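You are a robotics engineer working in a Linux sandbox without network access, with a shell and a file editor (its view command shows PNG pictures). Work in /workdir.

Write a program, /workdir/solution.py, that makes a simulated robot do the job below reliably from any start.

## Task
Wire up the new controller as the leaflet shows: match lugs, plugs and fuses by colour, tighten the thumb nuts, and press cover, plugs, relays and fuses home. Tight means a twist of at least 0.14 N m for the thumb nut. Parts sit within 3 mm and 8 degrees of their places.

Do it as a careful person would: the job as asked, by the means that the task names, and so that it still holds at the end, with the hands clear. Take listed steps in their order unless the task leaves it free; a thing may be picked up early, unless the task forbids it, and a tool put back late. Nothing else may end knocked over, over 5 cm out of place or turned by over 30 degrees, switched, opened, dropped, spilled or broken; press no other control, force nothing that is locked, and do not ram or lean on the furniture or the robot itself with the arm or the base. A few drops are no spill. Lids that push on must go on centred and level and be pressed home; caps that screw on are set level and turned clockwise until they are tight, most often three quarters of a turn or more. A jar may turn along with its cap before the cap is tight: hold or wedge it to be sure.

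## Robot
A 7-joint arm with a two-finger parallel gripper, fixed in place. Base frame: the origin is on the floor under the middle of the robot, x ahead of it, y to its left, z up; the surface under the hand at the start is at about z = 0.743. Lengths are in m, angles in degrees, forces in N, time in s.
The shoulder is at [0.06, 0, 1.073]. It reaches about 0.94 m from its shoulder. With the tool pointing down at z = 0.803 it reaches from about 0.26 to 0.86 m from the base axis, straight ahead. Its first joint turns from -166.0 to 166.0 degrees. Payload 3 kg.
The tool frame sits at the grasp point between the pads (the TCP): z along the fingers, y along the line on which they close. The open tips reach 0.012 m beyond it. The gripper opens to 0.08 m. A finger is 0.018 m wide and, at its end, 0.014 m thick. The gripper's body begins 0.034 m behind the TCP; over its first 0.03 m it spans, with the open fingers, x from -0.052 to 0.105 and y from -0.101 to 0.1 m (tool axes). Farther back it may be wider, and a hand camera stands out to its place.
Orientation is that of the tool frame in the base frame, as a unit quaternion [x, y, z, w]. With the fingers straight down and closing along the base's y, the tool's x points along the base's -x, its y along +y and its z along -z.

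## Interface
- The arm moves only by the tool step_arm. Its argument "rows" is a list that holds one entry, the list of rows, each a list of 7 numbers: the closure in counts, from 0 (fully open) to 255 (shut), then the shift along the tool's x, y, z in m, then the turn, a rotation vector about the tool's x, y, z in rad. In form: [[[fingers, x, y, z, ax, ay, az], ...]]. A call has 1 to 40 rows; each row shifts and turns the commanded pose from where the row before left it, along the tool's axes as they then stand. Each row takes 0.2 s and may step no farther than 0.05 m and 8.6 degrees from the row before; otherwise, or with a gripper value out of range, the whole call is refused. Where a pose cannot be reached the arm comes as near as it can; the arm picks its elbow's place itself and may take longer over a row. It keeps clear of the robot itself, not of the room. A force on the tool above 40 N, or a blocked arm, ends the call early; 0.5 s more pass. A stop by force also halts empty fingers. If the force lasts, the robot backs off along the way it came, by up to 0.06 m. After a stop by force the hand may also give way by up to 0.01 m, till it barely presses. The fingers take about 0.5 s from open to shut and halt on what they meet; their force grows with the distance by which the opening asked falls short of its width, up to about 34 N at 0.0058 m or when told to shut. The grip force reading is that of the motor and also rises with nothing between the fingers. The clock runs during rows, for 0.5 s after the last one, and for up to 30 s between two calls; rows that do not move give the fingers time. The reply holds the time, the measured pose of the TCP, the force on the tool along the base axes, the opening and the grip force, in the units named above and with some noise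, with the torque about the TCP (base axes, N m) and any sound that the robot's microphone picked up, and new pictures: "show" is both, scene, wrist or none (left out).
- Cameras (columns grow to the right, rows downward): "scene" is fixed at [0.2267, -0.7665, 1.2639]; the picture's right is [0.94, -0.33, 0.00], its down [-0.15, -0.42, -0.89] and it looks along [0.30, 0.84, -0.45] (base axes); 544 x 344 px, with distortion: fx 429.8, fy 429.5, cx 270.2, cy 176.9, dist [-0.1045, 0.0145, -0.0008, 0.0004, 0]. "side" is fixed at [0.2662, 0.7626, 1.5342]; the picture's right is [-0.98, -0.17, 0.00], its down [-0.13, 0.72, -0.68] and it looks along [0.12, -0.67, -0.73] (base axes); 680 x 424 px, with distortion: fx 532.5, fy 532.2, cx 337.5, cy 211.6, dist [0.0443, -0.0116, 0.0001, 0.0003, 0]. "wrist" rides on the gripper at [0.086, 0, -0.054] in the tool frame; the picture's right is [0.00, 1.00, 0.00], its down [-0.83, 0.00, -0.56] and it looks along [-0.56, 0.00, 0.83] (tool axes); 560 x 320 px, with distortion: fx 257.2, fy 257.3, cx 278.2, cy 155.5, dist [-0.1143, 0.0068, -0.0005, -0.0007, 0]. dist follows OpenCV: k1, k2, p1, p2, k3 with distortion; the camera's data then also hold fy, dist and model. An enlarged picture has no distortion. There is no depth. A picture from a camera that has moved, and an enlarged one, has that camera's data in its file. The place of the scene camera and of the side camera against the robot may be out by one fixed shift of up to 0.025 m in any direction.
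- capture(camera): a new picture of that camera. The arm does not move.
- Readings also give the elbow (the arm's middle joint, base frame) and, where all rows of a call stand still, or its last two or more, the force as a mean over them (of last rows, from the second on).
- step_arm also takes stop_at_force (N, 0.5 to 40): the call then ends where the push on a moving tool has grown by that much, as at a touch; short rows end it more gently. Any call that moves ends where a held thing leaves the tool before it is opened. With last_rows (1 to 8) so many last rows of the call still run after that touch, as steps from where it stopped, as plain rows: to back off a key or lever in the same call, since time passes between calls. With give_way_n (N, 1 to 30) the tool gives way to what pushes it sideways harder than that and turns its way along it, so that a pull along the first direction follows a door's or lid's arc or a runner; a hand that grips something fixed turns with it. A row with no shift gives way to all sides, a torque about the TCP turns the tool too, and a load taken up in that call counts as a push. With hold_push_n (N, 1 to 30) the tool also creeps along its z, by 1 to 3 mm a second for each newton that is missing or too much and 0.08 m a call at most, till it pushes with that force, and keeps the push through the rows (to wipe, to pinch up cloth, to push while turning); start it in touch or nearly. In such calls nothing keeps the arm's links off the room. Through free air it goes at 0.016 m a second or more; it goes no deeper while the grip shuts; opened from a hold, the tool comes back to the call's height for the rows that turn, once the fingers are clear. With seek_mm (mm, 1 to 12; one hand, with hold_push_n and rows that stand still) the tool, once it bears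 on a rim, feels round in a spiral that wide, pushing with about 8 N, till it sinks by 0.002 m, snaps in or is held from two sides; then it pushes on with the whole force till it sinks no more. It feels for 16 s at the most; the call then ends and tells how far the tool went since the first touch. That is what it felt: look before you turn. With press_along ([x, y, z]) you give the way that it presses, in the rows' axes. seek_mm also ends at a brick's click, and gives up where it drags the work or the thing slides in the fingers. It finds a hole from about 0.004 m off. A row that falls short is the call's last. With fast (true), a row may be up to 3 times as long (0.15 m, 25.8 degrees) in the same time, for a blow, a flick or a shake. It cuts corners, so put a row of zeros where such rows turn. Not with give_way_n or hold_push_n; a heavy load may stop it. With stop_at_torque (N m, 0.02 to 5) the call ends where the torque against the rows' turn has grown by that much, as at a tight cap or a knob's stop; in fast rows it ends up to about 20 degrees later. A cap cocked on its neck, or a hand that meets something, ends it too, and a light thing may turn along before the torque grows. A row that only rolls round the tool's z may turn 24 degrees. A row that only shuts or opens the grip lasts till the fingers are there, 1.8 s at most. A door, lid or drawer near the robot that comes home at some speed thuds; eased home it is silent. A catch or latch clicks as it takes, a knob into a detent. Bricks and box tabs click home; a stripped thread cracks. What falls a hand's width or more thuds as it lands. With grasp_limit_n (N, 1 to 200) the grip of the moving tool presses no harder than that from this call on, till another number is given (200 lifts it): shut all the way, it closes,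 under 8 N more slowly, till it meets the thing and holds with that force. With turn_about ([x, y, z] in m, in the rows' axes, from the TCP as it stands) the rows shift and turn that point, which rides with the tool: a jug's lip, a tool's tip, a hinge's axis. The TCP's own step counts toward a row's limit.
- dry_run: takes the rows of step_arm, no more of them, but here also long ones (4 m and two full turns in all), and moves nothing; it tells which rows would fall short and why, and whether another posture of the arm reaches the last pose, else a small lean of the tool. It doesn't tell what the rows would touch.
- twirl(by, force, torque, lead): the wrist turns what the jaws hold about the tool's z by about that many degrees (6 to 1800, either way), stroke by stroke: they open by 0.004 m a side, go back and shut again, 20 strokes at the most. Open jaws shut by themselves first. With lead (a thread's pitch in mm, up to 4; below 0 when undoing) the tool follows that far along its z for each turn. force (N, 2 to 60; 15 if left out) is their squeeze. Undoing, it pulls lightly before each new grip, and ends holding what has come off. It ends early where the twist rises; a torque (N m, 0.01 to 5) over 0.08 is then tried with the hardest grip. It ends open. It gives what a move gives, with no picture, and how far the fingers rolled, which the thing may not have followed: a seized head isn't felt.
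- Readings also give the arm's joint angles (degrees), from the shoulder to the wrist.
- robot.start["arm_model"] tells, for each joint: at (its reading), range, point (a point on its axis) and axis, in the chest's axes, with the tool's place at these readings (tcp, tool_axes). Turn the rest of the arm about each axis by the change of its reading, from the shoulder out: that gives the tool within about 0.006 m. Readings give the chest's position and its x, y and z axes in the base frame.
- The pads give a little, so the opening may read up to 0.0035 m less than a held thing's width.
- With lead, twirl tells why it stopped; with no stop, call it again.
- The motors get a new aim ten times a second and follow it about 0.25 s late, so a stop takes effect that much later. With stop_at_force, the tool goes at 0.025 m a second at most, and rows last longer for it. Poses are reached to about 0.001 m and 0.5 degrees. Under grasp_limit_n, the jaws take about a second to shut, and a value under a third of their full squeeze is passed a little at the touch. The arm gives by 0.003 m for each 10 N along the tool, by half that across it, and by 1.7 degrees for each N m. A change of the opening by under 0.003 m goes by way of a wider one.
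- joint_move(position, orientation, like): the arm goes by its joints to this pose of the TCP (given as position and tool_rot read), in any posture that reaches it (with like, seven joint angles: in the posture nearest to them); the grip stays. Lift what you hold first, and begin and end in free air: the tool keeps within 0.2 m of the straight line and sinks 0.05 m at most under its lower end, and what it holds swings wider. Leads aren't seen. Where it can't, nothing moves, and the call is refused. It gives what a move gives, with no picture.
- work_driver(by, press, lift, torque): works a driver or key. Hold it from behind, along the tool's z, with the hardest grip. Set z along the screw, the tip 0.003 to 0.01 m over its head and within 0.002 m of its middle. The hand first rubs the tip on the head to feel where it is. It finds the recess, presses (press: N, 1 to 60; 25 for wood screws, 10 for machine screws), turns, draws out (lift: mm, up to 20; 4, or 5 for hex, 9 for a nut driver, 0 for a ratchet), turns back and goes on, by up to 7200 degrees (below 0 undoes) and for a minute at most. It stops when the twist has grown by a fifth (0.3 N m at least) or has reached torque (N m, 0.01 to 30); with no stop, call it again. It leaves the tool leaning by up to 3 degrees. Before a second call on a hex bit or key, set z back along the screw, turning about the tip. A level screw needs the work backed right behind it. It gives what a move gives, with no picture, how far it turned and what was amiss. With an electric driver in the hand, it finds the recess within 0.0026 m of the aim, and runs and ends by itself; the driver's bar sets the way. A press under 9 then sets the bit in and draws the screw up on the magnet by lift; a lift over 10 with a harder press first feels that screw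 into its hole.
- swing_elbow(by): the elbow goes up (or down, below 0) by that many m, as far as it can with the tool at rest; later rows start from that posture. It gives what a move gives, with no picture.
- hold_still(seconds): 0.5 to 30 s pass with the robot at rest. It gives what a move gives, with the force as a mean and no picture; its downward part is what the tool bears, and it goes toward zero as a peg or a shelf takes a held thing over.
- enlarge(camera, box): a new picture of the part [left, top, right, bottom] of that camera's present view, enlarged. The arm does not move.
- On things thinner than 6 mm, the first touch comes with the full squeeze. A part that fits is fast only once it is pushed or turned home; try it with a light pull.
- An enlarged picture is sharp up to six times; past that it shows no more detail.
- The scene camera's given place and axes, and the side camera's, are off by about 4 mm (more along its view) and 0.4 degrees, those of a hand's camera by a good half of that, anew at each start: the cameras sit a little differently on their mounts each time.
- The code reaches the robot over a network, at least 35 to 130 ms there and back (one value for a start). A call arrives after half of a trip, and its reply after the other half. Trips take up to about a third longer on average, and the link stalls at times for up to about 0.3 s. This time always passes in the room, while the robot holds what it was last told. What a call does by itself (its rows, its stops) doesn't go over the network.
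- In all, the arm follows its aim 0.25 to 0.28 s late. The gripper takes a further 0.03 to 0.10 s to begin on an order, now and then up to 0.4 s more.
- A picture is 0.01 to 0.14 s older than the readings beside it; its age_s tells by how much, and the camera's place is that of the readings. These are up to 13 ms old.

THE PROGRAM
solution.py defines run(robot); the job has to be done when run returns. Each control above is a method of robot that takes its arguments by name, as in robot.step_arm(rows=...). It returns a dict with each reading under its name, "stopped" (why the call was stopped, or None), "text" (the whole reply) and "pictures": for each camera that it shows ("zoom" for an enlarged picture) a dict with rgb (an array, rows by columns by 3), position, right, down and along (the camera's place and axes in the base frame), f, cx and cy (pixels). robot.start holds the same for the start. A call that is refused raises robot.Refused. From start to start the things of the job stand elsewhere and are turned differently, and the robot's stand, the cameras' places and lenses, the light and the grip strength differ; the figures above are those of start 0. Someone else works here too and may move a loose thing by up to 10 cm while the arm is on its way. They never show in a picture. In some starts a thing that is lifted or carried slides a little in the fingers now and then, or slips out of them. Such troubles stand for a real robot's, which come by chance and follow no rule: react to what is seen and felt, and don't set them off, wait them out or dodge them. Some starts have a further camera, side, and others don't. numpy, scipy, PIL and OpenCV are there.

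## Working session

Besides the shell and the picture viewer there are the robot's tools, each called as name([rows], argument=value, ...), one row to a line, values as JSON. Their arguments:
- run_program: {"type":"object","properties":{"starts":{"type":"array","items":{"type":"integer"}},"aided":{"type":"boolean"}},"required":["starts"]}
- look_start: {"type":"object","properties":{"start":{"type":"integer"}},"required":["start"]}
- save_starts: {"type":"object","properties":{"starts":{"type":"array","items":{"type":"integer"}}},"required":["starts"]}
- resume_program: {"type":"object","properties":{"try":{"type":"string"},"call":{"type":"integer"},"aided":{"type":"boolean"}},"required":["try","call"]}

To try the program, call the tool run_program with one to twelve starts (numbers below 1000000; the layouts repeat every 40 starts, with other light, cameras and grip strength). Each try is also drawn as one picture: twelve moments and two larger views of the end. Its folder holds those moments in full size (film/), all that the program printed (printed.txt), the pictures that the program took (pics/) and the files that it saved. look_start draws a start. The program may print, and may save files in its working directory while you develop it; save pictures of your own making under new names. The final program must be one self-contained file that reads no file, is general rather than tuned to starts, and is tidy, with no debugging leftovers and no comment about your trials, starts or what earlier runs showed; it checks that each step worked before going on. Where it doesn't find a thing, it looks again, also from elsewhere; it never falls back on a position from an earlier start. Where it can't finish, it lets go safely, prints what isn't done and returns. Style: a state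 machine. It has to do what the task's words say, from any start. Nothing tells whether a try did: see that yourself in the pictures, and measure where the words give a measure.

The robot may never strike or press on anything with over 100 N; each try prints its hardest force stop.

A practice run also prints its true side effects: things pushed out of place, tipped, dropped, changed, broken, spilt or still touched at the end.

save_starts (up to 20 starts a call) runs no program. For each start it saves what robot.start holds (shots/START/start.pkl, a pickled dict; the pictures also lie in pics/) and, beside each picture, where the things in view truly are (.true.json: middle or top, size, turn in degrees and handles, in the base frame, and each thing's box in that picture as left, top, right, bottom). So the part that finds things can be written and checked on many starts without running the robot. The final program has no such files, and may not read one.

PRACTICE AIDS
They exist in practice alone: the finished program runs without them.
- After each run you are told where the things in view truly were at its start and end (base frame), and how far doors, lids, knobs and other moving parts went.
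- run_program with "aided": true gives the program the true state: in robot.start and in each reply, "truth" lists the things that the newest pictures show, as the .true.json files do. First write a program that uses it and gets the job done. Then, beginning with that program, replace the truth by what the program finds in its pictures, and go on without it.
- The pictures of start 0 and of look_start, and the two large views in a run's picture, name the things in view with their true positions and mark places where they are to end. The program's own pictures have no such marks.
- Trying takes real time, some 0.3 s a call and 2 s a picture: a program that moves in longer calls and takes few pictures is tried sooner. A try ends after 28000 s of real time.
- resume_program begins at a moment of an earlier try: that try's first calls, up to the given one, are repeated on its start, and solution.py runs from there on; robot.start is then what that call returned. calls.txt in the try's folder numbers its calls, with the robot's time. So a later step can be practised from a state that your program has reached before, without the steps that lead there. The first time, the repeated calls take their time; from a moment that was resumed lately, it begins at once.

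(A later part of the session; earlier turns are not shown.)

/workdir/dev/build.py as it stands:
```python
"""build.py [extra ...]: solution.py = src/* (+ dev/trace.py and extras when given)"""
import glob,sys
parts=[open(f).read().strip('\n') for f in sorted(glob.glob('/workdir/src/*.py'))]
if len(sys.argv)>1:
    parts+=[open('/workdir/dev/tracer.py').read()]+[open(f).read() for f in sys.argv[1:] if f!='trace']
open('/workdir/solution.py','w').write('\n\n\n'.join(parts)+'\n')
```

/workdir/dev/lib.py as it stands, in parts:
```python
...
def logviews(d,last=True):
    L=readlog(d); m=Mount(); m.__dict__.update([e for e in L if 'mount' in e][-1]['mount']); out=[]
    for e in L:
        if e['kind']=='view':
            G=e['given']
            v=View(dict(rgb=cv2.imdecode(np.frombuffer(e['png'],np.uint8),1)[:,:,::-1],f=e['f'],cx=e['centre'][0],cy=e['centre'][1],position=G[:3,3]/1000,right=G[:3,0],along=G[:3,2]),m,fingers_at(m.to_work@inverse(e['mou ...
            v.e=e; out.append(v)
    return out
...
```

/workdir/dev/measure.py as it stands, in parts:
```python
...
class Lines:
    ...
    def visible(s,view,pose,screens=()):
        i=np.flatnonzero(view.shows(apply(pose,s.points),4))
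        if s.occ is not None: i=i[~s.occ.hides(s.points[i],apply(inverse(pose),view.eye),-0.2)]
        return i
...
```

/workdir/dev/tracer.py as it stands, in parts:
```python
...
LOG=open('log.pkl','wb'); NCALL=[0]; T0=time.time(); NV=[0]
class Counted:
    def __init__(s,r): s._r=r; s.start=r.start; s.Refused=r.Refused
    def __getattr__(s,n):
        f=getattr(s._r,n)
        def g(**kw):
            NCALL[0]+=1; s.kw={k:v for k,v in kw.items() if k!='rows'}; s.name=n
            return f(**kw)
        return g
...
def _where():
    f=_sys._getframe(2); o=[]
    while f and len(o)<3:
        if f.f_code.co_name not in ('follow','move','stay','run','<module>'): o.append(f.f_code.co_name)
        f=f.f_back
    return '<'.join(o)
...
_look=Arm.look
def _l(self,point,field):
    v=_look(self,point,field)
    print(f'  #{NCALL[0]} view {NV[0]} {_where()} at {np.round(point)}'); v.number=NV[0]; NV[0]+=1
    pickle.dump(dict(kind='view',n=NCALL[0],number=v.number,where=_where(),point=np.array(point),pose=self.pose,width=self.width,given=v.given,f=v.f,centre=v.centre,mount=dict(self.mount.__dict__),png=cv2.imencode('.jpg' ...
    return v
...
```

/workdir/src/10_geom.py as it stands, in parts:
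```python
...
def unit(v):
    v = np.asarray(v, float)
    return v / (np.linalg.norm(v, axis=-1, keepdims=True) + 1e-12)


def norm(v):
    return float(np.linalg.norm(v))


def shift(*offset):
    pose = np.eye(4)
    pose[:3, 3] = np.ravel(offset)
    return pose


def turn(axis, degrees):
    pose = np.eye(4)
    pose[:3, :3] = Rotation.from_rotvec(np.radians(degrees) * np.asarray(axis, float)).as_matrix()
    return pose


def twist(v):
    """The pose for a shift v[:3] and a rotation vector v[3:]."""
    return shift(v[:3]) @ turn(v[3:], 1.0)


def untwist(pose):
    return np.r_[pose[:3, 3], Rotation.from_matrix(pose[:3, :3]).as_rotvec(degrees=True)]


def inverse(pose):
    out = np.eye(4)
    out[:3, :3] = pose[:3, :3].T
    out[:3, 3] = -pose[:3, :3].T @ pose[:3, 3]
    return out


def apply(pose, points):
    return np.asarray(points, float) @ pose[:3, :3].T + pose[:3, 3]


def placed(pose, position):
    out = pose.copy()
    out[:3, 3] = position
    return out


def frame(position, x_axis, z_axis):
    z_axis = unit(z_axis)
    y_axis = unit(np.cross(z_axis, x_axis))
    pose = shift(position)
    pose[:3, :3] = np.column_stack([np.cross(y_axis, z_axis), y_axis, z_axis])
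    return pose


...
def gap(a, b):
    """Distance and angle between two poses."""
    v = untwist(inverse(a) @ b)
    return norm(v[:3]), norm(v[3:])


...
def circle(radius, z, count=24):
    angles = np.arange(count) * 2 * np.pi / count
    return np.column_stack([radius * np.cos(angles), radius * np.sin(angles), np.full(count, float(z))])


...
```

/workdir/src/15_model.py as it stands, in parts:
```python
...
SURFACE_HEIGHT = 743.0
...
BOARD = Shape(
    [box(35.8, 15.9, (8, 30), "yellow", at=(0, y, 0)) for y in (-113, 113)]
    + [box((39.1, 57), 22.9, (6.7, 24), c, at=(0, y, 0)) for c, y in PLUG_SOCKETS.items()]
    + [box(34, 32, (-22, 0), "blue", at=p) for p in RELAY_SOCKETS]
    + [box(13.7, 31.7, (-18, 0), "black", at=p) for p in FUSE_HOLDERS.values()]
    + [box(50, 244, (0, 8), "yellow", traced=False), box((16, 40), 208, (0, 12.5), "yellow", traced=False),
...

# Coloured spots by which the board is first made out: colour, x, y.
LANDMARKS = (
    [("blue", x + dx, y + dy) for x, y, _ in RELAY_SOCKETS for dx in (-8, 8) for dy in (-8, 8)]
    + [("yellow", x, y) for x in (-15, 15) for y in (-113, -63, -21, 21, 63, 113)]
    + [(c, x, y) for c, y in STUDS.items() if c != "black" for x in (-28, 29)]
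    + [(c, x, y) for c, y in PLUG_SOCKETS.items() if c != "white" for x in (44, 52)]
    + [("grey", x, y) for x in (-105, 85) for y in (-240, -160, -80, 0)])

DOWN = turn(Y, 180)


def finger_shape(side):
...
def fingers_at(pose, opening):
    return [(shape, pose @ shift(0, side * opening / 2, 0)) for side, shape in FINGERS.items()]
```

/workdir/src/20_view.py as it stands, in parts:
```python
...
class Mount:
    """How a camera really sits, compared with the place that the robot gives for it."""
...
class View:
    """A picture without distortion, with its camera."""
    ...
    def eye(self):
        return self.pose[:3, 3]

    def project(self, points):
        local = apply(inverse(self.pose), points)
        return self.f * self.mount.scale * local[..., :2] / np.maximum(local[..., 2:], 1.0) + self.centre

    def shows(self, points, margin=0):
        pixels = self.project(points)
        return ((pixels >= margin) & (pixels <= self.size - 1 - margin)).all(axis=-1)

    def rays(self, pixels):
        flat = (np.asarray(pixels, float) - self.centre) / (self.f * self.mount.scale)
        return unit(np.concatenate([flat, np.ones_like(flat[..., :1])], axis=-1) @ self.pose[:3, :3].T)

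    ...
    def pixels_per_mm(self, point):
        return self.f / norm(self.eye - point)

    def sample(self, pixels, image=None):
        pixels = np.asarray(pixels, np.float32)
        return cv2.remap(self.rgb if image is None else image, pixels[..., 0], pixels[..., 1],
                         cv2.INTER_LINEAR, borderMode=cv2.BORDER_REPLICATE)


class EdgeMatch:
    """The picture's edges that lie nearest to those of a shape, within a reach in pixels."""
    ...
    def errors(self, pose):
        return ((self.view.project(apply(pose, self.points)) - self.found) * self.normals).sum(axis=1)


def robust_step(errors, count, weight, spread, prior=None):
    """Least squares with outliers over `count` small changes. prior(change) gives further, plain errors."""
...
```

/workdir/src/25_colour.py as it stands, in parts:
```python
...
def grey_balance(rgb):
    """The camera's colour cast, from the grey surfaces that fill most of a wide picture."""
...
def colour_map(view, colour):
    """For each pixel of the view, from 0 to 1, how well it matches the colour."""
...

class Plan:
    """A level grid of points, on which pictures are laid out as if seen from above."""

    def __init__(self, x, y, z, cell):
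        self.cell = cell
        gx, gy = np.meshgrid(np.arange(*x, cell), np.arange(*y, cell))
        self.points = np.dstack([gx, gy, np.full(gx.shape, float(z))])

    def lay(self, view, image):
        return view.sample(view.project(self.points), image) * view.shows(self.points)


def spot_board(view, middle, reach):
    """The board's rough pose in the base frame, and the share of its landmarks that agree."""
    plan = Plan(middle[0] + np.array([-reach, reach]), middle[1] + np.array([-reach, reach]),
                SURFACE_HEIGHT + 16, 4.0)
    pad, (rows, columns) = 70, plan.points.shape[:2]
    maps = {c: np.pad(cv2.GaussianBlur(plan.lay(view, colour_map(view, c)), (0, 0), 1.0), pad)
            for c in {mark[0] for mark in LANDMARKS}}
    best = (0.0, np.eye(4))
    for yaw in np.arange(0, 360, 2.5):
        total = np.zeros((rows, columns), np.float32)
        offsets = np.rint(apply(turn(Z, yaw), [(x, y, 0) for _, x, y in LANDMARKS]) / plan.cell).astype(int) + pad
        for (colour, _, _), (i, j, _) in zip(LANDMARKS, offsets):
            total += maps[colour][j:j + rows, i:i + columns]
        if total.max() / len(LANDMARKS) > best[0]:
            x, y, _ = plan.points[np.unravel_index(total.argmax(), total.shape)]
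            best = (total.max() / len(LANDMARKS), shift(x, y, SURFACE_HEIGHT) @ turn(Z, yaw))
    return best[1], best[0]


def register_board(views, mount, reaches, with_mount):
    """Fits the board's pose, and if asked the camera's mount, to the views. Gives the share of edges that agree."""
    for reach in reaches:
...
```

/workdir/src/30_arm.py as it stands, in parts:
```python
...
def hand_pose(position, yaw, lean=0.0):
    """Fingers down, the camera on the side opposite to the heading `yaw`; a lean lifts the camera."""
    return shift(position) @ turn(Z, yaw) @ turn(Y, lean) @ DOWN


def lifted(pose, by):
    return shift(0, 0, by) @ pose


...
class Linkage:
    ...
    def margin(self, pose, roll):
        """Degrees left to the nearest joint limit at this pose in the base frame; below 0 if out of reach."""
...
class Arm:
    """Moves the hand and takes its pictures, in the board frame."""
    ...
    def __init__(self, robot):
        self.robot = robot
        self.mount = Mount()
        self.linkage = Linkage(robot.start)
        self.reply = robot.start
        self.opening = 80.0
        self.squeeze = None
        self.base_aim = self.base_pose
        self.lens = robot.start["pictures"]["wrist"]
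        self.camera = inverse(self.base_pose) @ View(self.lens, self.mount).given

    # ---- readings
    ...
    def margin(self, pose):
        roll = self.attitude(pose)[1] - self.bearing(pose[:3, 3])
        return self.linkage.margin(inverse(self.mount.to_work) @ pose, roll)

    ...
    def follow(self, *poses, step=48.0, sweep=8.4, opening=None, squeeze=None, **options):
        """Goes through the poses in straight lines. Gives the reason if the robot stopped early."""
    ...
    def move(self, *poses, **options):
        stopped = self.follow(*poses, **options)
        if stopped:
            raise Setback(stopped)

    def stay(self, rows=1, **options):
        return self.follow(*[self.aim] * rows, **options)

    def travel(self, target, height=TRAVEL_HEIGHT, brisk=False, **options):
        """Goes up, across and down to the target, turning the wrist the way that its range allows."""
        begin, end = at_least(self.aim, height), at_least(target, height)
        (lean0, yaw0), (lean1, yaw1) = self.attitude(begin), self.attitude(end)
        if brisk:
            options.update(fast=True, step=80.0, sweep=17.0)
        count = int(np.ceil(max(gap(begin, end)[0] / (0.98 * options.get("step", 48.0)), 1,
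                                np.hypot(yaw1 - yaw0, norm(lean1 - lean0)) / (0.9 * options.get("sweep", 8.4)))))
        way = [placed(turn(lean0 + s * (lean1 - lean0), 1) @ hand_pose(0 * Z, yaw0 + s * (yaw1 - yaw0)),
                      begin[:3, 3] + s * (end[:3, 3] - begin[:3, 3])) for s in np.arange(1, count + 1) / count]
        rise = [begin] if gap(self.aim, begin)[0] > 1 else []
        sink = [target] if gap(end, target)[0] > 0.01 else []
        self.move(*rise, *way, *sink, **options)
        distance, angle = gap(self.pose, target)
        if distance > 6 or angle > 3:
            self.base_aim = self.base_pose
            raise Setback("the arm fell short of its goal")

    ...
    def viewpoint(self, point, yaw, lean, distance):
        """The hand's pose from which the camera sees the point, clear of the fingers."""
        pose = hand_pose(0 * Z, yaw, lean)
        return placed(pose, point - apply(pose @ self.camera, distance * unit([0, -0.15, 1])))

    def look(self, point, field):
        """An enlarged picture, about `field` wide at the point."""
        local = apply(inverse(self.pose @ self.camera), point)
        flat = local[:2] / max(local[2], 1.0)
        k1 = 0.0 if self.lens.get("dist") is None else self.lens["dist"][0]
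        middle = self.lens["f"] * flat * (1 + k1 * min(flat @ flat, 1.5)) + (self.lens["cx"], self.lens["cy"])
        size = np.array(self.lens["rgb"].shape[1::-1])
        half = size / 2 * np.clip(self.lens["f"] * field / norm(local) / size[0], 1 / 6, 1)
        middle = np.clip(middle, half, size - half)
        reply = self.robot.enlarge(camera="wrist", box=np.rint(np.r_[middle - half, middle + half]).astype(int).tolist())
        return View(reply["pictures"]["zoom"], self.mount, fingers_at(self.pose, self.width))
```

run_program(starts=[2,3,4,5])

```text
start 2: the program crashed; ended at 16 s after 15 calls; force stops 0; side effects: none; picture: runs/008_start2/film.png
truly, at the start (base frame, m): red power lug middle [0.32, 0.511, 0.749], turned -146.0 degrees; yellow power lug middle [0.297, 0.555, 0.748], turned -44.0 degrees; green power lug middle [0.305, 0.466, 0.75], turned 37.0 degrees; blue power lug middle [0.259, 0.481, 0.749], turned -38.0 degrees; black power lug middle [0.247, 0.443, 0.748], turned -45.0 degrees; thumb nut middle [-0.001, 0.486, 0.75], turned 52.0 degrees; thumb nut middle [0.037, 0.455, 0.75], turned -33.0 degrees; thumb nut middle [0.079, 0.423, 0.75], turned -42.0 degrees; thumb nut middle [0.132, 0.379, 0.75], turned 101.0 degrees; thumb nut middle [0.138, 0.298, 0.75], turned 93.0 degrees; terminal cover middle [0.194, 0.646, 0.752], turned 40.0 degrees; white throttle plug middle [0.532, 0.234, 0.749], turned 44.0 degrees; orange hall plug middle [0.599, 0.23, 0.749], turned 52.0 degrees; purple brake plug middle [0.644, 0.292, 0.749], turned 44.0 degrees; power relay middle [0.071, 0.523, 0.765], turned -45.0 degrees; power relay middle [0.111, 0.483, 0.765], turned -45.0 degrees
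truly, at the end (base frame, m): red power lug middle [0.32, 0.511, 0.749], turned -146.0 degrees; yellow power lug middle [0.297, 0.555, 0.748], turned -44.0 degrees; green power lug middle [0.305, 0.466, 0.75], turned 37.0 degrees; blue power lug middle [0.259, 0.481, 0.749], turned -38.0 degrees; black power lug middle [0.247, 0.443, 0.748], turned -45.0 degrees; thumb nut middle [-0.001, 0.486, 0.75], turned 52.0 degrees; thumb nut middle [0.037, 0.455, 0.75], turned -33.0 degrees; thumb nut middle [0.079, 0.423, 0.75], turned -42.0 degrees; thumb nut middle [0.132, 0.379, 0.75], turned 101.0 degrees; thumb nut middle [0.138, 0.298, 0.75], turned 93.0 degrees; terminal cover middle [0.194, 0.646, 0.752], turned 40.0 degrees; white throttle plug middle [0.532, 0.234, 0.749], turned 44.0 degrees; orange hall plug middle [0.599, 0.23, 0.749], turned 52.0 degrees; purple brake plug middle [0.644, 0.292, 0.749], turned 44.0 degrees; power relay middle [0.071, 0.523, 0.765], turned -45.0 degrees; power relay middle [0.111, 0.483, 0.765], turned -45.0 degrees
  #1 t2 travel<locate_board<_run_code p[ 73.4 -78.8 265.2] y0 l30 d[1.2 0.2 0.8] F[0.1 0.2 0.1] w80.0/0 
  #2 view 0 locate_board<_run_code<_run_module_as_main at [  0. -80.  15.]
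  #3 t4 travel<locate_board<_run_code p[ 98.1   2.7 129. ] y0 l42 d[-0.7  1.7  0.3] F[ 0.6 -0.6  0.4] w80.0/0 
  #4 view 1 locate_board<_run_code<_run_module_as_main at [10  0 15]
  #5 t6 travel<locate_board<_run_code p[ 19.5  55.8 105.5] y-75 l0 d[-0.5  1.   0.7] F[ 0.3  0.1 -0.2] w80.0/0 
  #6 view 2 locate_board<_run_code<_run_module_as_main at [15 70 15]
  #7 t8 travel<locate_board<_run_code p[  -1.6 -188.3  130.9] y0 l8 d[1.3 0.8 3. ] F[ 0.5  0.2 -0.3] w80.0/0 
  #8 view 3 locate_board<_run_code<_run_module_as_main at [   5 -190   20]
  #9 t10 travel<locate_board<_run_code p[   3.9 -184.5  110. ] y90 l0 d[-0.2 -0.4  0.1] F[-0.4 -0.7  0.4] w80.0/0 
  #10 view 4 locate_board<_run_code<_run_module_as_main at [   5 -200   20]
  #11 t12 travel<locate_board<_run_code p[ -2.7 123.3  99.2] y105 l25 d[-3.3  3.  -0.5] F[ 0.1 -0.6  1.2] w80.0/0 
  #12 view 5 locate_board<_run_code<_run_module_as_main at [15 70 15]
BOARD [300.74 299.93 742.42   0.     0.    44.98] ERR [-0.12 -0.54  2.74 -0.01  0.39 -0.05] 1.0007077988036999 CAM [ 85.3   -0.8  -54.3    0.03 -34.23   0.03] [0.98 0.98 1.04]
71.39449254375928
  #13 t14 travel<_run_code<_run_module_as_main p[148.2 211.8 240.6] y90 l32 d[-0.8  2.1 -1.2] F[ 0.4  0.  -0.9] w80.0/0 
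  #14 view 6 _run_code<_run_module_as_main at [150 130   5]
-90.0
  #15 t16 travel<_run_code<_run_module_as_main p[185.4 398.5 243.2] y90 l32 d[-13.6 -51.2  -3.6] F[-0.2 -0.5  0.1] w80.0/0 out of reach, approached as far as the arm can: row 4 (row 4: the arm is stretched; short by 0.053 m and 0.0 degrees)
Traceback (most recent call last):
  File "solution.py", line 753, in run
    arm.travel(pose,brisk=True); arm.look(P,f)
    ~~~~~~~~~~^^^^^^^^^^^^^^^^^
  File "solution.py", line 633, in travel
    raise Setback("the arm fell short of its goal")
<run_path>.Setback: the arm fell short of its goal

start 3: the program crashed; ended at 16 s after 15 calls; force stops 0; side effects: none; picture: runs/008_start3/film.png
truly, at the start (base frame, m): red power lug middle [0.435, 0.539, 0.75], turned -113.0 degrees; yellow power lug middle [0.409, 0.661, 0.748], turned -60.0 degrees; green power lug middle [0.372, 0.559, 0.748], turned -45.0 degrees; blue power lug middle [0.363, 0.518, 0.748], turned -51.0 degrees; black power lug middle [0.353, 0.479, 0.748], turned -45.0 degrees; thumb nut middle [0.127, 0.526, 0.75], turned -60.0 degrees; thumb nut middle [0.153, 0.495, 0.75], turned -45.0 degrees; thumb nut middle [0.223, 0.381, 0.75], turned -43.0 degrees; thumb nut middle [0.177, 0.436, 0.75], turned -54.0 degrees; thumb nut middle [0.259, 0.358, 0.75], turned 170.0 degrees; terminal cover middle [0.3, 0.691, 0.752], turned 47.0 degrees; white throttle plug middle [0.643, 0.242, 0.749], turned 41.0 degrees; orange hall plug middle [0.704, 0.263, 0.749], turned 51.0 degrees; purple brake plug middle [0.764, 0.324, 0.749], turned 43.0 degrees; power relay middle [0.177, 0.559, 0.765], turned -45.0 degrees; power relay middle [0.273, 0.567, 0.757], turned -45.0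 degrees
truly, at the end (base frame, m): red power lug middle [0.435, 0.539, 0.75], turned -113.0 degrees; yellow power lug middle [0.409, 0.661, 0.748], turned -60.0 degrees; green power lug middle [0.372, 0.559, 0.748], turned -45.0 degrees; blue power lug middle [0.363, 0.518, 0.748], turned -51.0 degrees; black power lug middle [0.353, 0.479, 0.748], turned -45.0 degrees; thumb nut middle [0.127, 0.526, 0.75], turned -60.0 degrees; thumb nut middle [0.153, 0.495, 0.75], turned -45.0 degrees; thumb nut middle [0.223, 0.381, 0.75], turned -43.0 degrees; thumb nut middle [0.177, 0.436, 0.75], turned -54.0 degrees; thumb nut middle [0.259, 0.358, 0.75], turned 170.0 degrees; terminal cover middle [0.3, 0.691, 0.752], turned 47.0 degrees; white throttle plug middle [0.643, 0.242, 0.749], turned 41.0 degrees; orange hall plug middle [0.704, 0.263, 0.749], turned 51.0 degrees; purple brake plug middle [0.764, 0.324, 0.749], turned 43.0 degrees; power relay middle [0.177, 0.559, 0.765], turned -45.0 degrees; power relay middle [0.273, 0.567, 0.757], turned -45.0 degrees
  #1 t3 travel<locate_board<_run_code p[ 73.1 -80.9 264. ] y-0 l30 d[ 1.1 -2.4 -0.7] F[ 0.8 -0.4 -0.3] w80.1/0 
  #2 view 0 locate_board<_run_code<_run_module_as_main at [  0. -80.  15.]
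  #3 t5 travel<locate_board<_run_code p[ 94.9   2.4 129. ] y-0 l42 d[-3.9  1.1 -0.1] F[-0.7 -0.3  0. ] w80.1/0 
  #4 view 1 locate_board<_run_code<_run_module_as_main at [10  0 15]
  #5 t7 travel<locate_board<_run_code p[ 19.2  54.4 104.4] y-75 l0 d[-1.  -0.6 -0.8] F[ 0.2 -0.5 -0.1] w80.1/0 
  #6 view 2 locate_board<_run_code<_run_module_as_main at [15 70 15]
  #7 t8 travel<locate_board<_run_code p[  -3.4 -188.4  128.8] y0 l8 d[-0.5  0.4  0.7] F[ 0.1 -0.1  0. ] w80.1/0 
  #8 view 3 locate_board<_run_code<_run_module_as_main at [   5 -190   20]
  #9 t10 travel<locate_board<_run_code p[   3.2 -184.9  110.4] y90 l0 d[-0.6 -0.7  0.2] F[-0.6 -0.   0. ] w80.1/0 
  #10 view 4 locate_board<_run_code<_run_module_as_main at [   5 -200   20]
  #11 t13 travel<locate_board<_run_code p[  0.8 115.8 100.9] y105 l25 d[ 0.5 -4.4  0.9] F[ 0.2  0.5 -0.4] w80.1/0 
  #12 view 5 locate_board<_run_code<_run_module_as_main at [15 70 15]
BOARD [407.13 335.23 743.04   0.     0.    44.76] ERR [-1.29  2.13  3.34  0.12 -0.04 -0.26] 0.999835802761055 CAM [ 85.41  -0.82 -53.93   0.1  -34.31   0.16] [1.01 0.97 1.01]
54.343232614657694
  #13 t14 travel<_run_code<_run_module_as_main p[148.4 210.5 239.1] y90 l32 d[-0.1  0.9 -3. ] F[-1.4  1.1 -0.3] w80.1/0 
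  #14 view 6 _run_code<_run_module_as_main at [150 130   5]
-90.0
  #15 t16 travel<_run_code<_run_module_as_main p[174.6 341.7 243.5] y90 l32 d[ -23.9 -107.9   -3.6] F[ 0.7  0.4 -0.3] w80.1/0 out of reach, approached as far as the arm can: row 3 (row 3: the arm is stretched; short by 0.044 m and 0.0 degrees)
Traceback (most recent call last):
  File "solution.py", line 753, in run
    arm.travel(pose,brisk=True); arm.look(P,f)
    ~~~~~~~~~~^^^^^^^^^^^^^^^^^
  File "solution.py", line 633, in travel
    raise Setback("the arm fell short of its goal")
<run_path>.Setback: the arm fell short of its goal

start 4: the program crashed; ended at 17 s after 15 calls; force stops 0; side effects: none; picture: runs/008_start4/film.png
truly, at the start (base frame, m): red power lug middle [0.432, 0.715, 0.748], turned -66.0 degrees; yellow power lug middle [0.379, 0.678, 0.748], turned -44.0 degrees; green power lug middle [0.359, 0.642, 0.748], turned -49.0 degrees; blue power lug middle [0.357, 0.593, 0.748], turned -45.0 degrees; black power lug middle [0.353, 0.549, 0.748], turned -45.0 degrees; thumb nut middle [0.118, 0.6, 0.75], turned -43.0 degrees; thumb nut middle [0.151, 0.562, 0.75], turned 50.0 degrees; thumb nut middle [0.189, 0.541, 0.75], turned -42.0 degrees; thumb nut middle [0.227, 0.48, 0.75], turned -37.0 degrees; thumb nut middle [0.239, 0.437, 0.75], turned 36.0 degrees; terminal cover middle [0.266, 0.792, 0.752], turned 68.0 degrees; white throttle plug middle [0.643, 0.336, 0.749], turned 42.0 degrees; orange hall plug middle [0.711, 0.355, 0.749], turned 44.0 degrees; purple brake plug middle [0.767, 0.4, 0.749], turned 52.0 degrees; power relay middle [0.107, 0.659, 0.754], turned 3.0 degrees; power relay middle [0.217, 0.589, 0.765], turned -45.0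 degrees
truly, at the end (base frame, m): red power lug middle [0.432, 0.715, 0.748], turned -66.0 degrees; yellow power lug middle [0.379, 0.678, 0.748], turned -44.0 degrees; green power lug middle [0.359, 0.642, 0.748], turned -49.0 degrees; blue power lug middle [0.357, 0.593, 0.748], turned -45.0 degrees; black power lug middle [0.353, 0.549, 0.748], turned -45.0 degrees; thumb nut middle [0.118, 0.6, 0.75], turned -43.0 degrees; thumb nut middle [0.151, 0.562, 0.75], turned 50.0 degrees; thumb nut middle [0.189, 0.541, 0.75], turned -42.0 degrees; thumb nut middle [0.227, 0.48, 0.75], turned -37.0 degrees; thumb nut middle [0.239, 0.437, 0.75], turned 36.0 degrees; terminal cover middle [0.266, 0.792, 0.752], turned 68.0 degrees; white throttle plug middle [0.643, 0.336, 0.749], turned 42.0 degrees; orange hall plug middle [0.711, 0.355, 0.749], turned 44.0 degrees; purple brake plug middle [0.767, 0.4, 0.749], turned 52.0 degrees; power relay middle [0.107, 0.659, 0.754], turned 3.0 degrees; power relay middle [0.217, 0.589, 0.765], turned -45.0 degrees
  #1 t2 travel<locate_board<_run_code p[ 74.  -79.9 266.4] y-0 l30 d[ 0.9 -0.2  1.9] F[-0.1  0.4  1.2] w79.9/0 
  #2 view 0 locate_board<_run_code<_run_module_as_main at [  0. -80.  15.]
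  #3 t4 travel<locate_board<_run_code p[100.8  -2.2 127.6] y-0 l42 d[ 1.3 -2.7 -1.1] F[ 0.4 -0.4 -0.4] w79.9/0 
  #4 view 1 locate_board<_run_code<_run_module_as_main at [10  0 15]
  #5 t7 travel<locate_board<_run_code p[ 19.8  54.2 103.7] y-75 l0 d[-0.  -0.2 -1.6] F[-0.4 -0.4  0. ] w79.9/0 
  #6 view 2 locate_board<_run_code<_run_module_as_main at [15 70 15]
  #7 t9 travel<locate_board<_run_code p[  -3.8 -187.7  128.8] y0 l8 d[-1.3  1.7  0.4] F[-0.1  0.1 -0.1] w79.9/0 
  #8 view 3 locate_board<_run_code<_run_module_as_main at [   5 -190   20]
  #9 t12 travel<locate_board<_run_code p[   4.  -183.3  109.8] y90 l0 d[-0.4  0.4 -0.5] F[ 0.4  1.4 -0.2] w79.9/0 
  #10 view 4 locate_board<_run_code<_run_module_as_main at [   5 -200   20]
  #11 t14 travel<locate_board<_run_code p[ -0.7 120.8  99.2] y105 l25 d[-1.5 -0.  -0.8] F[-0.6 -0.1  0.5] w79.9/0 
  #12 view 5 locate_board<_run_code<_run_module_as_main at [15 70 15]
BOARD [406.42 405.92 742.4    0.     0.    45.02] ERR [ 1.47  0.53  2.64  0.03 -0.2   0.01] 1.000992883291032 CAM [ 85.4   -0.9  -54.    -0.1  -34.12   0.04] [0.98 0.98 1.04]
26.3754450543615
  #13 t16 travel<_run_code<_run_module_as_main p[149.3 212.2 240.8] y90 l32 d[-0.3  1.5 -1.1] F[ 0.6 -0.4 -1.1] w79.9/0 
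  #14 view 6 _run_code<_run_module_as_main at [150 130   5]
-90.0
  #15 t17 travel<_run_code<_run_module_as_main p[156.2 248.  241.4] y90 l32 d[ -43.5 -202.6   -5.5] F[0.3 0.4 0.9] w79.9/0 out of reach, approached as far as the arm can: row 1 (row 1: the arm is stretched; short by 0.024 m and 0.0 degrees)
Traceback (most recent call last):
  File "solution.py", line 753, in run
    arm.travel(pose,brisk=True); arm.look(P,f)
    ~~~~~~~~~~^^^^^^^^^^^^^^^^^
  File "solution.py", line 633, in travel
    raise Setback("the arm fell short of its goal")
<run_path>.Setback: the arm fell short of its goal

start 5: the program crashed; ended at 18 s after 15 calls; force stops 0; side effects: none; picture: runs/008_start5/film.png
truly, at the start (base frame, m): red power lug middle [0.412, 0.57, 0.748], turned 35.0 degrees; yellow power lug middle [0.331, 0.538, 0.748], turned -38.0 degrees; green power lug middle [0.292, 0.506, 0.748], turned -41.0 degrees; blue power lug middle [0.277, 0.466, 0.748], turned -51.0 degrees; black power lug middle [0.314, 0.391, 0.748], turned -45.0 degrees; thumb nut middle [0.049, 0.452, 0.75], turned -40.0 degrees; thumb nut middle [0.073, 0.417, 0.75], turned 131.0 degrees; thumb nut middle [0.098, 0.378, 0.75], turned -43.0 degrees; thumb nut middle [0.143, 0.363, 0.75], turned -45.0 degrees; thumb nut middle [0.179, 0.339, 0.75], turned -48.0 degrees; terminal cover middle [0.269, 0.698, 0.752], turned 54.0 degrees; white throttle plug middle [0.575, 0.177, 0.749], turned 52.0 degrees; orange hall plug middle [0.612, 0.231, 0.749], turned 42.0 degrees; purple brake plug middle [0.695, 0.267, 0.749], turned 48.0 degrees; power relay middle [0.196, 0.547, 0.76], turned -159.0 degrees; power relay middle [0.169, 0.493, 0.76], turned -51.0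 degrees
truly, at the end (base frame, m): red power lug middle [0.412, 0.57, 0.748], turned 35.0 degrees; yellow power lug middle [0.331, 0.538, 0.748], turned -38.0 degrees; green power lug middle [0.292, 0.506, 0.748], turned -41.0 degrees; blue power lug middle [0.277, 0.466, 0.748], turned -51.0 degrees; black power lug middle [0.314, 0.391, 0.748], turned -45.0 degrees; thumb nut middle [0.049, 0.452, 0.75], turned -40.0 degrees; thumb nut middle [0.073, 0.417, 0.75], turned 131.0 degrees; thumb nut middle [0.098, 0.378, 0.75], turned -43.0 degrees; thumb nut middle [0.143, 0.363, 0.75], turned -45.0 degrees; thumb nut middle [0.179, 0.339, 0.75], turned -48.0 degrees; terminal cover middle [0.269, 0.698, 0.752], turned 54.0 degrees; white throttle plug middle [0.575, 0.177, 0.749], turned 52.0 degrees; orange hall plug middle [0.612, 0.231, 0.749], turned 42.0 degrees; purple brake plug middle [0.695, 0.267, 0.749], turned 48.0 degrees; power relay middle [0.196, 0.547, 0.76], turned -159.0 degrees; power relay middle [0.169, 0.493, 0.76], turned -51.0 degrees
  #1 t2 travel<locate_board<_run_code p[ 72.9 -78.1 262.8] y0 l30 d[ 0.5  0.9 -1.8] F[ 0.3 -0.1 -0.8] w79.8/0 
  #2 view 0 locate_board<_run_code<_run_module_as_main at [  0. -80.  15.]
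  #3 t4 travel<locate_board<_run_code p[ 99.7   1.  128.5] y-0 l42 d[ 0.6 -0.  -0.4] F[ 0.7 -0.1  0.1] w79.8/0 
  #4 view 1 locate_board<_run_code<_run_module_as_main at [10  0 15]
  #5 t6 travel<locate_board<_run_code p[ 19.9  55.  104.7] y-75 l0 d[-0.3  0.2 -0.6] F[ 0.1 -1.3 -0.4] w79.8/0 
  #6 view 2 locate_board<_run_code<_run_module_as_main at [15 70 15]
  #7 t8 travel<locate_board<_run_code p[  -2.5 -189.7  128.4] y0 l8 d[ 0.3 -0.7  0.2] F[-0.5  0.2 -0.1] w79.8/0 
  #8 view 3 locate_board<_run_code<_run_module_as_main at [   5 -190   20]
  #9 t10 travel<locate_board<_run_code p[   4.2 -184.   110.3] y90 l0 d[ 0.2 -0.   0. ] F[ 0.1 -0.1 -0.7] w79.8/0 
  #10 view 4 locate_board<_run_code<_run_module_as_main at [   5 -200   20]
  #11 t13 travel<locate_board<_run_code p[  0.7 118.5  98.7] y105 l25 d[ 0.3 -2.  -1.3] F[ 0.3 -0.3  0.2] w79.8/0 
  #12 view 5 locate_board<_run_code<_run_module_as_main at [15 70 15]
BOARD [336.09 264.27 742.52   0.     0.    44.99] ERR [ 1.77  0.05 -3.71  0.05  0.49  0.16] 1.000130151764514 CAM [ 85.5   -1.1  -53.9   -0.02 -34.25   0.02] [0.97 0.97 1.06]
65.75723158469454
  #13 t15 travel<_run_code<_run_module_as_main p[149.5 209.8 241. ] y90 l32 d[ 0.5 -0.2 -1. ] F[-0.7  0.7  0.6] w79.8/0 
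  #14 view 6 _run_code<_run_module_as_main at [150 130   5]
-90.0
  #15 t18 travel<_run_code<_run_module_as_main p[196.1 437.3 244.6] y90 l32 d[ -2.9 -12.8  -2.4] F[-0.4 -0.1  0.5] w79.8/0 out of reach, approached as far as the arm can: row 4 (row 4: the arm is stretched; short by 0.013 m and 0.0 degrees)
Traceback (most recent call last):
  File "solution.py", line 753, in run
    arm.travel(pose,brisk=True); arm.look(P,f)
    ~~~~~~~~~~^^^^^^^^^^^^^^^^^
  File "solution.py", line 633, in travel
    raise Setback("the arm fell short of its goal")
<run_path>.Setback: the arm fell short of its goal
```

```bash
cd /workdir; ls -d runs/* | tail -4; for d in $(ls -d runs/* | tail -4); do grep BOARD $d/printed.txt; tail -1 $d/printed.txt; done
```

```text
runs/008_start2
runs/008_start3
runs/008_start4
runs/008_start5
BOARD [300.74 299.93 742.42   0.     0.    44.98] ERR [-0.12 -0.54  2.74 -0.01  0.39 -0.05] 1.0007077988036999 CAM [ 85.3   -0.8  -54.3    0.03 -34.23   0.03] [0.98 0.98 1.04]
<run_path>.Setback: the arm fell short of its goal
BOARD [407.13 335.23 743.04   0.     0.    44.76] ERR [-1.29  2.13  3.34  0.12 -0.04 -0.26] 0.999835802761055 CAM [ 85.41  -0.82 -53.93   0.1  -34.31   0.16] [1.01 0.97 1.01]
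<run_path>.Setback: the arm fell short of its goal
BOARD [406.42 405.92 742.4    0.     0.    45.02] ERR [ 1.47  0.53  2.64  0.03 -0.2   0.01] 1.000992883291032 CAM [ 85.4   -0.9  -54.    -0.1  -34.12   0.04] [0.98 0.98 1.04]
<run_path>.Setback: the arm fell short of its goal
BOARD [336.09 264.27 742.52   0.     0.    44.99] ERR [ 1.77  0.05 -3.71  0.05  0.49  0.16] 1.000130151764514 CAM [ 85.5   -1.1  -53.9   -0.02 -34.25   0.02] [0.97 0.97 1.06]
<run_path>.Setback: the arm fell short of its goal
```

```bash
cd /workdir/dev; python3 - <<'E'
from lib import *
for s in (2,3):
  vs=logviews(f'/workdir/runs/008_start{s}')
  for v in vs:
    e=v.e; T=inverse(e['mount']['to_work'])@e['pose']
    m=EdgeMatch(v,BOARD,np.eye(4),5); er=m.errors(np.eye(4)); k=(m.weight>.5)
    print(untwist(inverse(T)@v.given@turn(Z,-90)),v.given[:3,3]-apply(T,[86,0,-54]),len(er),np.median(abs(er[k])).round(2),np.mean((abs(er)<1.2)&(m.weight>.2)).round(2))
E
cat ../runs/008_start3/calls.txt | head -8; grep -h -o '"age_s": [0-9.]*' ../runs/008_start3/pics/*zoom.json | tr '\n' ' '; du -sh ../runs/008_start3; df -h /workdir | tail -1
```

```text
[ 85.56  -0.44 -53.58   0.13 -34.24   0.07] [ 0.43 -0.19 -0.58] 1095 0.21 0.88
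[ 85.11  -0.52 -53.37  -0.1  -34.21   0.08] [ 0.54 -0.2  -1.06] 419 0.21 0.92
[ 84.93  -0.91 -54.11   0.05 -34.16  -0.16] [ 0.46 -1.33  0.11] 60 1.43 0.47
[ 86.06  -0.58 -54.22   0.33 -34.1    0.17] [ 0.35 -0.48  0.21] 666 0.35 0.92
[ 86.42   0.37 -54.02   0.01 -34.21   0.22] [ 0.04 -0.56  0.02] 460 0.33 0.83
[ 86.49   0.26 -54.12   0.02 -34.19  -0.02] [ 0.21 -0.42  0.32] 60 0.15 0.97
[ 86.33   0.18 -54.4    0.16 -34.06   0.01] [-0.08 -0.18  0.52] 170 0.56 0.78
[ 85.78  -0.65 -53.74   0.07 -34.3    0.21] [ 0.5  -0.42 -0.34] 1078 0.2 0.86
[ 85.66  -0.46 -53.4   -0.08 -34.28   0.04] [ 0.22 -0.43 -0.67] 416 1.07 0.56
[ 85.09  -0.77 -53.95  -0.03 -34.2   -0.03] [ 0.39 -1.13 -0.05] 62 0.44 0.77
[ 86.66  -0.67 -54.23   0.34 -34.26   0.36] [-0.01 -0.96  0.14] 649 0.34 0.9
[ 86.41   0.44 -54.     0.13 -34.16   0.24] [-0.02 -0.6   0.  ] 486 0.3 0.84
[ 86.09   0.78 -53.72  -0.01 -34.19   0.18] [-0.22 -0.78 -0.22] 70 1.72 0.37
[ 86.31   0.64 -53.47   0.09 -34.1    0.16] [-0.08 -0.84 -0.28] 168 0.99 0.68
1 3.2 s step_arm
2 3.3 s enlarge
3 4.6 s step_arm
4 4.7 s enlarge
5 6.6 s step_arm
6 6.6 s enlarge
7 8.3 s step_arm
8 8.4 s enlarge
"age_s": 0.027 "age_s": 0.022 "age_s": 0.036 "age_s": 0.027 "age_s": 0.025 "age_s": 0.025 "age_s": 0.016 7.6M	../runs/008_start3
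/dev/vda        252G  1.6G   80G   2% /
```

```bash
cd /workdir; cat >> src/20_view.py <<'E'


def agreement(matches, pose, within):
    """The share of the edge points at which the pictures have an edge within so many millimetres."""
    good = [(np.abs(m.errors(pose)) < max(1.0, within * m.view.pixels_per_mm(pose[:3, 3]))) & (m.weight > 0.15)
            for m in matches]
    return float(np.mean(np.concatenate(good))) if sum(map(len, good)) >= 15 else 0.0


def fit(shape, guess, views, slack, reaches=(2.0, 1.4, 0.9, 0.6, 0.45), axes=np.eye(4), screens=()):
    """Moves the shape from the guess until its edges lie on those of the views. Gives pose and agreement.

    slack: how far the guess may be off, along and about the three `axes`.
    """
    pivot = placed(axes, guess[:3, 3])
    offset, matches = np.zeros(6), []

    def moved(change):
        return pivot @ twist(offset + change) @ inverse(pivot) @ guess

    for reach in reaches:
        pose = moved(0)
        pixels = [max(2.0, reach * view.pixels_per_mm(pose[:3, 3])) for view in views]
        matches = [EdgeMatch(view, shape, pose, r, screens) for view, r in zip(views, pixels)]
        offset = offset + robust_step(lambda c: np.concatenate([m.errors(moved(c)) for m in matches]), 6,
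                                      np.concatenate([m.weight for m in matches]), max(pixels) / 4,
                                      lambda c: (offset + c) / slack)
    return moved(0), agreement(matches, moved(0), 0.25)


def slide(shape, pose, view, reach):
    """Shifts the shape across the view, by up to `reach` pixels, to where most of its edges meet one."""
    index = shape.visible(view, pose)
    if len(index) < 10:
        return pose
    points = apply(pose, shape.points[index])
    pixels = view.project(points)
    normals = unit(view.project(points + 0.1 * shape.tangents[index] @ pose[:3, :3].T) - pixels)[:, ::-1] * (1, -1)
    steps = np.array(list(itertools.product(np.linspace(-reach, reach, 31), repeat=2)))
    image = np.sqrt(cv2.GaussianBlur(view.rgb, (0, 0), 1.0) + 8)
    inner, outer = (view.sample(pixels + steps[:, None] + side * normals, image) for side in (-1.5, 1.5))
    best = steps[np.minimum(np.linalg.norm(inner - outer, axis=2), 2.0).mean(axis=1).argmax()]
    middle = points.mean(axis=0)
    return shift(view.eye + view.rays(view.project(middle) + best) * norm(middle - view.eye) - middle) @ pose
E
python3 - <<'E'
p='/workdir/src/25_colour.py'; s=open(p).read()
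s=s[:s.index('class Plan')]+'''class Plan:
    """A level grid of points, on which pictures are laid out as if seen from above."""

    def __init__(self, middle, reach, cell):
        self.cell = cell
        gx, gy = np.meshgrid(*[np.arange(-reach, reach, cell)] * 2)
        self.points = np.dstack([gx, gy, 0 * gx]) + middle

    def lay(self, view, image):
        return view.sample(view.project(self.points), image) * view.shows(self.points)

    def match(self, view, marks, yaws, count=1, apart=14.0):
        """The best level poses for a pattern of (colour, x, y, weight) marks, each with its score up to 1."""
        pad = int(max(np.hypot(x, y) for _, x, y, _ in marks) / self.cell) + 2
        rows, columns = self.points.shape[:2]
        maps = {c: np.pad(cv2.GaussianBlur(self.lay(view, colour_map(view, c)), (0, 0), 1.0), pad)
                for c in {mark[0] for mark in marks}}
        best, best_yaw = np.full((rows, columns), -1e9, np.float32), np.zeros((rows, columns))
        for yaw in yaws:
            total = np.zeros((rows, columns), np.float32)
            offsets = np.rint(apply(turn(Z, yaw), [(x, y, 0) for _, x, y, _ in marks]) / self.cell).astype(int) + pad
            for (colour, _, _, weight), (i, j, _) in zip(marks, offsets):
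                total += np.float32(weight) * maps[colour][j:j + rows, i:i + columns]
            best_yaw[total > best] = yaw
            best = np.maximum(best, total)
        best /= sum(max(0, mark[3]) for mark in marks)
        found = []
        for _ in range(count):
            peak = np.unravel_index(best.argmax(), best.shape)
            found.append((shift(self.points[peak]) @ turn(Z, best_yaw[peak]), float(best[peak])))
            cv2.circle(best, (int(peak[1]), int(peak[0])), int(apart / self.cell), -1.0, -1)
        return found
'''
open(p,'w').write(s)
p='/workdir/src/15_model.py'; s=open(p).read()
s=s.replace('colour, x, y.','colour, x, y, weight.').replace('("blue", x + dx, y + dy)','("blue", x + dx, y + dy, 1)').replace('("yellow", x, y)','("yellow", x, y, 1)').replace('(c, x, y) for','(c, x, y, 1) for').replace('("grey", x, y)','("grey", x, y, 1)')
s=s.replace('DOWN = turn(Y, 180)\n','DOWN = turn(Y, 180)\nCAMERA_PLACE = np.array([86.0, 0.0, -54.0])\n')
open(p,'w').write(s)
p='/workdir/src/30_arm.py'; s=open(p).read()
s=s.replace('''        self.camera = inverse(self.base_pose) @ View(self.lens, self.mount).given
''','''        given = View(self.lens, self.mount).given
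        self.camera = placed(inverse(self.base_pose) @ given, CAMERA_PLACE)
        self.camera_offsets = [given[:3, 3] - apply(self.base_pose, CAMERA_PLACE)]
''')
s=s.replace('''    def look(self, point, field):
        """An enlarged picture, about `field` wide at the point."""
''','''    def look(self, point, field, exact=True):
        """An enlarged picture, about `field` wide at the point. An exact one is taken with the arm at rest."""
''')
s=s[:s.index('        reply = self.robot.enlarge(')]+'''        cut = np.rint(np.r_[middle - half, middle + half]).astype(int).tolist()
        restless = gap(self.pose, self.aim)[0] > 1.2
        for _ in range(3):
            if exact and restless:
                self.stay()
            picture = self.robot.enlarge(camera="wrist", box=cut)["pictures"]["zoom"]
            view = View(picture, self.mount, fingers_at(self.pose, self.width))
            offset = view.given[:3, 3] - apply(self.base_pose, CAMERA_PLACE)
            usual = np.median(self.camera_offsets, axis=0)
            self.camera_offsets.append(offset)
            restless = norm(offset - usual) > 0.55
            if not (exact and restless):
                break
        view.given[:3, 3] -= usual if restless else (usual + offset) / 2
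        return view
'''
s=s.replace("self.move(*rise, *way, *sink, **options)","self.move(*rise, *way, *sink, target, **options)")
open(p,'w').write(s)
p='/workdir/dev/tracer.py'; s=open(p).read()
s=s.replace("def _l(self,point,field):\n    v=_look(self,point,field)","def _l(self,point,field,exact=True):\n    v=_look(self,point,field,exact)")
s=s.replace("class Counted:","_OUT=_sys.stdout; _sys.stdout=open('trace.txt','w',buffering=1)\nclass Counted:")
s=s.replace("'run','<module>')","'run','<module>','_run_code','_run_module_as_main','_l')")
open(p,'w').write(s)
E
cat > src/40_site.py <<'E'
# --------------------------------------------------------------------------- finding the board

def spot_board(view, middle, reach):
    """The board's rough pose in the base frame, and the share of its landmarks that agree."""
    plan = Plan((middle[0], middle[1], SURFACE_HEIGHT + 16), reach, 4.0)
    pose, share = plan.match(view, LANDMARKS, np.arange(0, 360, 2.5))[0]
    return lifted(pose, -16), share


def rough_board_poses(arm):
    """Guesses at the board's pose: from the fixed cameras, then from the hand looking around."""
    for name, picture in arm.robot.start["pictures"].items():
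        if name != "wrist":
            view = View(picture, Mount())
            view.mount.cast = grey_balance(view.rgb)
            yield spot_board(view, (0, 0), 1000)
    for bearing in (0, 45, 90, 0, -45, -90):
        arm.mount.to_work = shift(0, 0, -SURFACE_HEIGHT)
        spot = apply(turn(Z, bearing), (450, 0, 0))
        arm.travel(arm.viewpoint(spot, bearing, 25, 460), height=300)
        view = arm.look(spot, 1100, exact=False)
        arm.mount.to_work = np.eye(4)
        arm.mount.cast = grey_balance(view.rgb)
        yield spot_board(view, spot, 600)


def register_board(matches, mount, spread):
    """Fits the board's pose and the camera's mount to the board's edges as matched in several views."""
    to_work, error, scale = mount.to_work, untwist(mount.error), mount.scale

    def errors(change):
        mount.to_work = twist([*change[:3], 0, 0, change[3]]) @ to_work
        mount.error, mount.scale = twist(error + change[4:10]), scale + change[10] / 100
        return np.concatenate([m.errors(np.eye(4)) for m in matches])

    def prior(change):
        return np.r_[(error + change[4:10]) / (1.0, 1.0, 1.5, 0.1, 0.1, 0.1), (100 * (scale - 1) + change[10]) / 0.1]

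    errors(robust_step(errors, 11, np.concatenate([m.weight for m in matches]), spread, prior))


def match_board(view, point):
    """The board's edges in one view, found without trusting the camera's place to better than a few millimetres."""
    pose = slide(BOARD, np.eye(4), view, 7 * view.pixels_per_mm(point))
    pose, _ = fit(BOARD, pose, [view], (4, 4, 4, 0.3, 0.3, 1), (3.0, 2.0, 1.4, 1.0, 0.7))
    match = EdgeMatch(view, BOARD, pose, 2.5)
    match.weight *= np.abs(match.errors(pose)) < 1.2
    return match


def locate_board(arm, rough):
    """Looks at the board from several sides and sets the board frame. Tells whether the views agree."""
    mount = arm.mount
    mount.to_work, mount.error, mount.scale = inverse(rough), np.eye(4), 1.0
    middle = np.array([0.0, -80.0, 15.0])
    outlook = arm.viewpoint(middle, 0, 30, 340)
    arm.travel(outlook, height=max(outlook[2, 3], arm.pose[2, 3]), brisk=True)
    wide = arm.look(middle, 520)
    mount.cast, mount.to_work = grey_balance(wide.rgb), np.eye(4)
    better, share = spot_board(wide, rough[:2, 3], 400)
    mount.to_work = inverse(better if share > 0.65 else rough)
    if share <= 0.65:
        return False
    matches = [match_board(wide, middle)]
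    for point, yaw, lean, distance, field in (((10, 0, 15), 0, 45, 220, 260), ((12, 95, 20), -75, 0, 160, 140),
                                              ((5, -190, 20), 0, -8, 180, 190), ((5, -200, 20), 90, 0, 160, 160),
                                              ((12, 95, 20), 105, 30, 170, 140)):
        register_board(matches, mount, 5.0)
        pose = arm.viewpoint(np.array(point, float), yaw, lean, distance)
        if arm.margin(pose) > 3:
            arm.travel(pose, height=80, brisk=True)
            matches.append(match_board(arm.look(point, field), point))
    register_board(matches, mount, 5.0)
    for reach in (3, 2, 2):
        matches = [EdgeMatch(m.view, BOARD, np.eye(4), reach) for m in matches]
        register_board(matches, mount, 0.5)
    return len(matches) > 3 and min(agreement([m], np.eye(4), 0.3) for m in matches) > 0.4
E
cat > /tmp/x.py <<'E'
def boot(robot):
    arm=Arm(robot)
    for rough,q in rough_board_poses(arm):
        if q>0.6 and locate_board(arm,rough): break
    print('BOARD',untwist(inverse(arm.mount.to_work)),'ERR',untwist(arm.mount.error),arm.mount.scale,np.median(arm.camera_offsets,0))
    return arm
def ext(arm,cam,P,z=6):
    v=View(arm.robot.start['pictures'][cam],Mount()); v.mount.to_work=arm.mount.to_work
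    c=v.project(np.array(P,float)); h=v.size/2/z; c=np.clip(c,h,v.size-h)
    arm.robot.enlarge(camera=cam,box=np.rint(np.r_[c-h,c+h]).astype(int).tolist())
def run(robot):
    arm=boot(robot)
    # touch board and table
    for P in ((120,-110),(80,310)):
        arm.travel(hand_pose((*P,18),0),opening=20)
        arm.follow(hand_pose((*P,5),0),step=1,stop_at_force=3)
        arm.stay(3)
        arm.follow(lifted(arm.aim,-2));arm.stay(3)
    arm.travel(hand_pose((100,100,120),0),opening=0); arm.look(apply(arm.pose,(0,0,0)),60)
    ext(arm,'scene',apply(arm.pose,(20,0,-50)),3)
    arm.travel(hand_pose((100,100,120),90),opening=50); arm.look(apply(arm.pose,(0,0,0)),120)
    ext(arm,'scene',apply(arm.pose,(0,0,-50)),3)
    # cover
    C=np.array([622-375,416-50,0.])
    arm.travel(hand_pose(C+(0,0,70),-1),opening=70); arm.look(C+(0,0,20),200)
    arm.follow(hand_pose(C+(0,0,18),-1),stop_at_force=5)
    arm.stay(opening=0); 
    arm.move(lifted(arm.aim,60)); arm.look(apply(arm.pose,(0,0,0)),200)
    arm.travel(hand_pose((100,250,110),0)); ext(arm,'scene',apply(arm.pose,(100,0,0)),6)
    arm.travel(hand_pose((100,250,110),60)@turn(X,-20)); ext(arm,'scene',apply(arm.pose,(-100,0,0)),6)
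    arm.travel(hand_pose((100,250,130),110,-20)); ext(arm,'scene',apply(arm.pose,(-100,0,0)),6)
    arm.travel(hand_pose((0,0,70),90)); arm.look(apply(arm.pose,(0,0,0)),400)
    arm.stay(4)
E
python3 dev/build.py /tmp/x.py; sed -n '1,/^def run/p' /tmp/x.py | head -n -1 > dev/boot.py
```

```text
(no output)
```

run_program(starts=[1])

```text
start 1: the program ran to its end; ended at 65 s after 62 calls; force stops 1, the hardest at 40 N; side effects: wr cover is still touched; picture: runs/009_start1/film.png
truly, at the start (base frame, m): red power lug middle [0.602, 0.255, 0.748], turned -97.0 degrees; yellow power lug middle [0.573, 0.19, 0.748], turned 79.0 degrees; green power lug middle [0.53, 0.214, 0.748], turned -94.0 degrees; blue power lug middle [0.479, 0.241, 0.748], turned -83.0 degrees; black power lug middle [0.458, 0.075, 0.749], turned -71.0 degrees; thumb nut middle [0.3, 0.387, 0.75], turned -64.0 degrees; thumb nut middle [0.315, 0.335, 0.75], turned -92.0 degrees; thumb nut middle [0.268, 0.309, 0.75], turned -31.0 degrees; thumb nut middle [0.301, 0.256, 0.75], turned -86.0 degrees; thumb nut middle [0.289, 0.209, 0.75], turned -118.0 degrees; terminal cover middle [0.622, 0.416, 0.752], turned -1.0 degrees; white throttle plug middle [0.485, -0.168, 0.749], turned 4.0 degrees; orange hall plug middle [0.534, -0.203, 0.749], turned -4.0 degrees; purple brake plug middle [0.581, -0.178, 0.749], turned 4.0 degrees; power relay middle [0.37, 0.37, 0.765], turned -90.0 degrees; power relay middle [0.431, 0.317, 0.756], turned 90.0 degrees
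truly, at the end (base frame, m): red power lug middle [0.602, 0.255, 0.748], turned -97.0 degrees; yellow power lug middle [0.573, 0.19, 0.748], turned 79.0 degrees; green power lug middle [0.53, 0.214, 0.748], turned -94.0 degrees; blue power lug middle [0.479, 0.241, 0.748], turned -83.0 degrees; black power lug middle [0.458, 0.075, 0.749], turned -71.0 degrees; thumb nut middle [0.3, 0.387, 0.75], turned -64.0 degrees; thumb nut middle [0.315, 0.335, 0.75], turned -92.0 degrees; thumb nut middle [0.268, 0.309, 0.75], turned -31.0 degrees; thumb nut middle [0.301, 0.256, 0.75], turned -86.0 degrees; thumb nut middle [0.289, 0.209, 0.75], turned -118.0 degrees; terminal cover middle [0.375, 0.049, 0.803], turned 90.0 degrees; white throttle plug middle [0.485, -0.168, 0.749], turned 4.0 degrees; orange hall plug middle [0.534, -0.203, 0.749], turned -4.0 degrees; purple brake plug middle [0.581, -0.178, 0.749], turned 4.0 degrees; power relay middle [0.37, 0.37, 0.765], turned -90.0 degrees; power relay middle [0.429, 0.313, 0.757], turned 90.0 degrees
```

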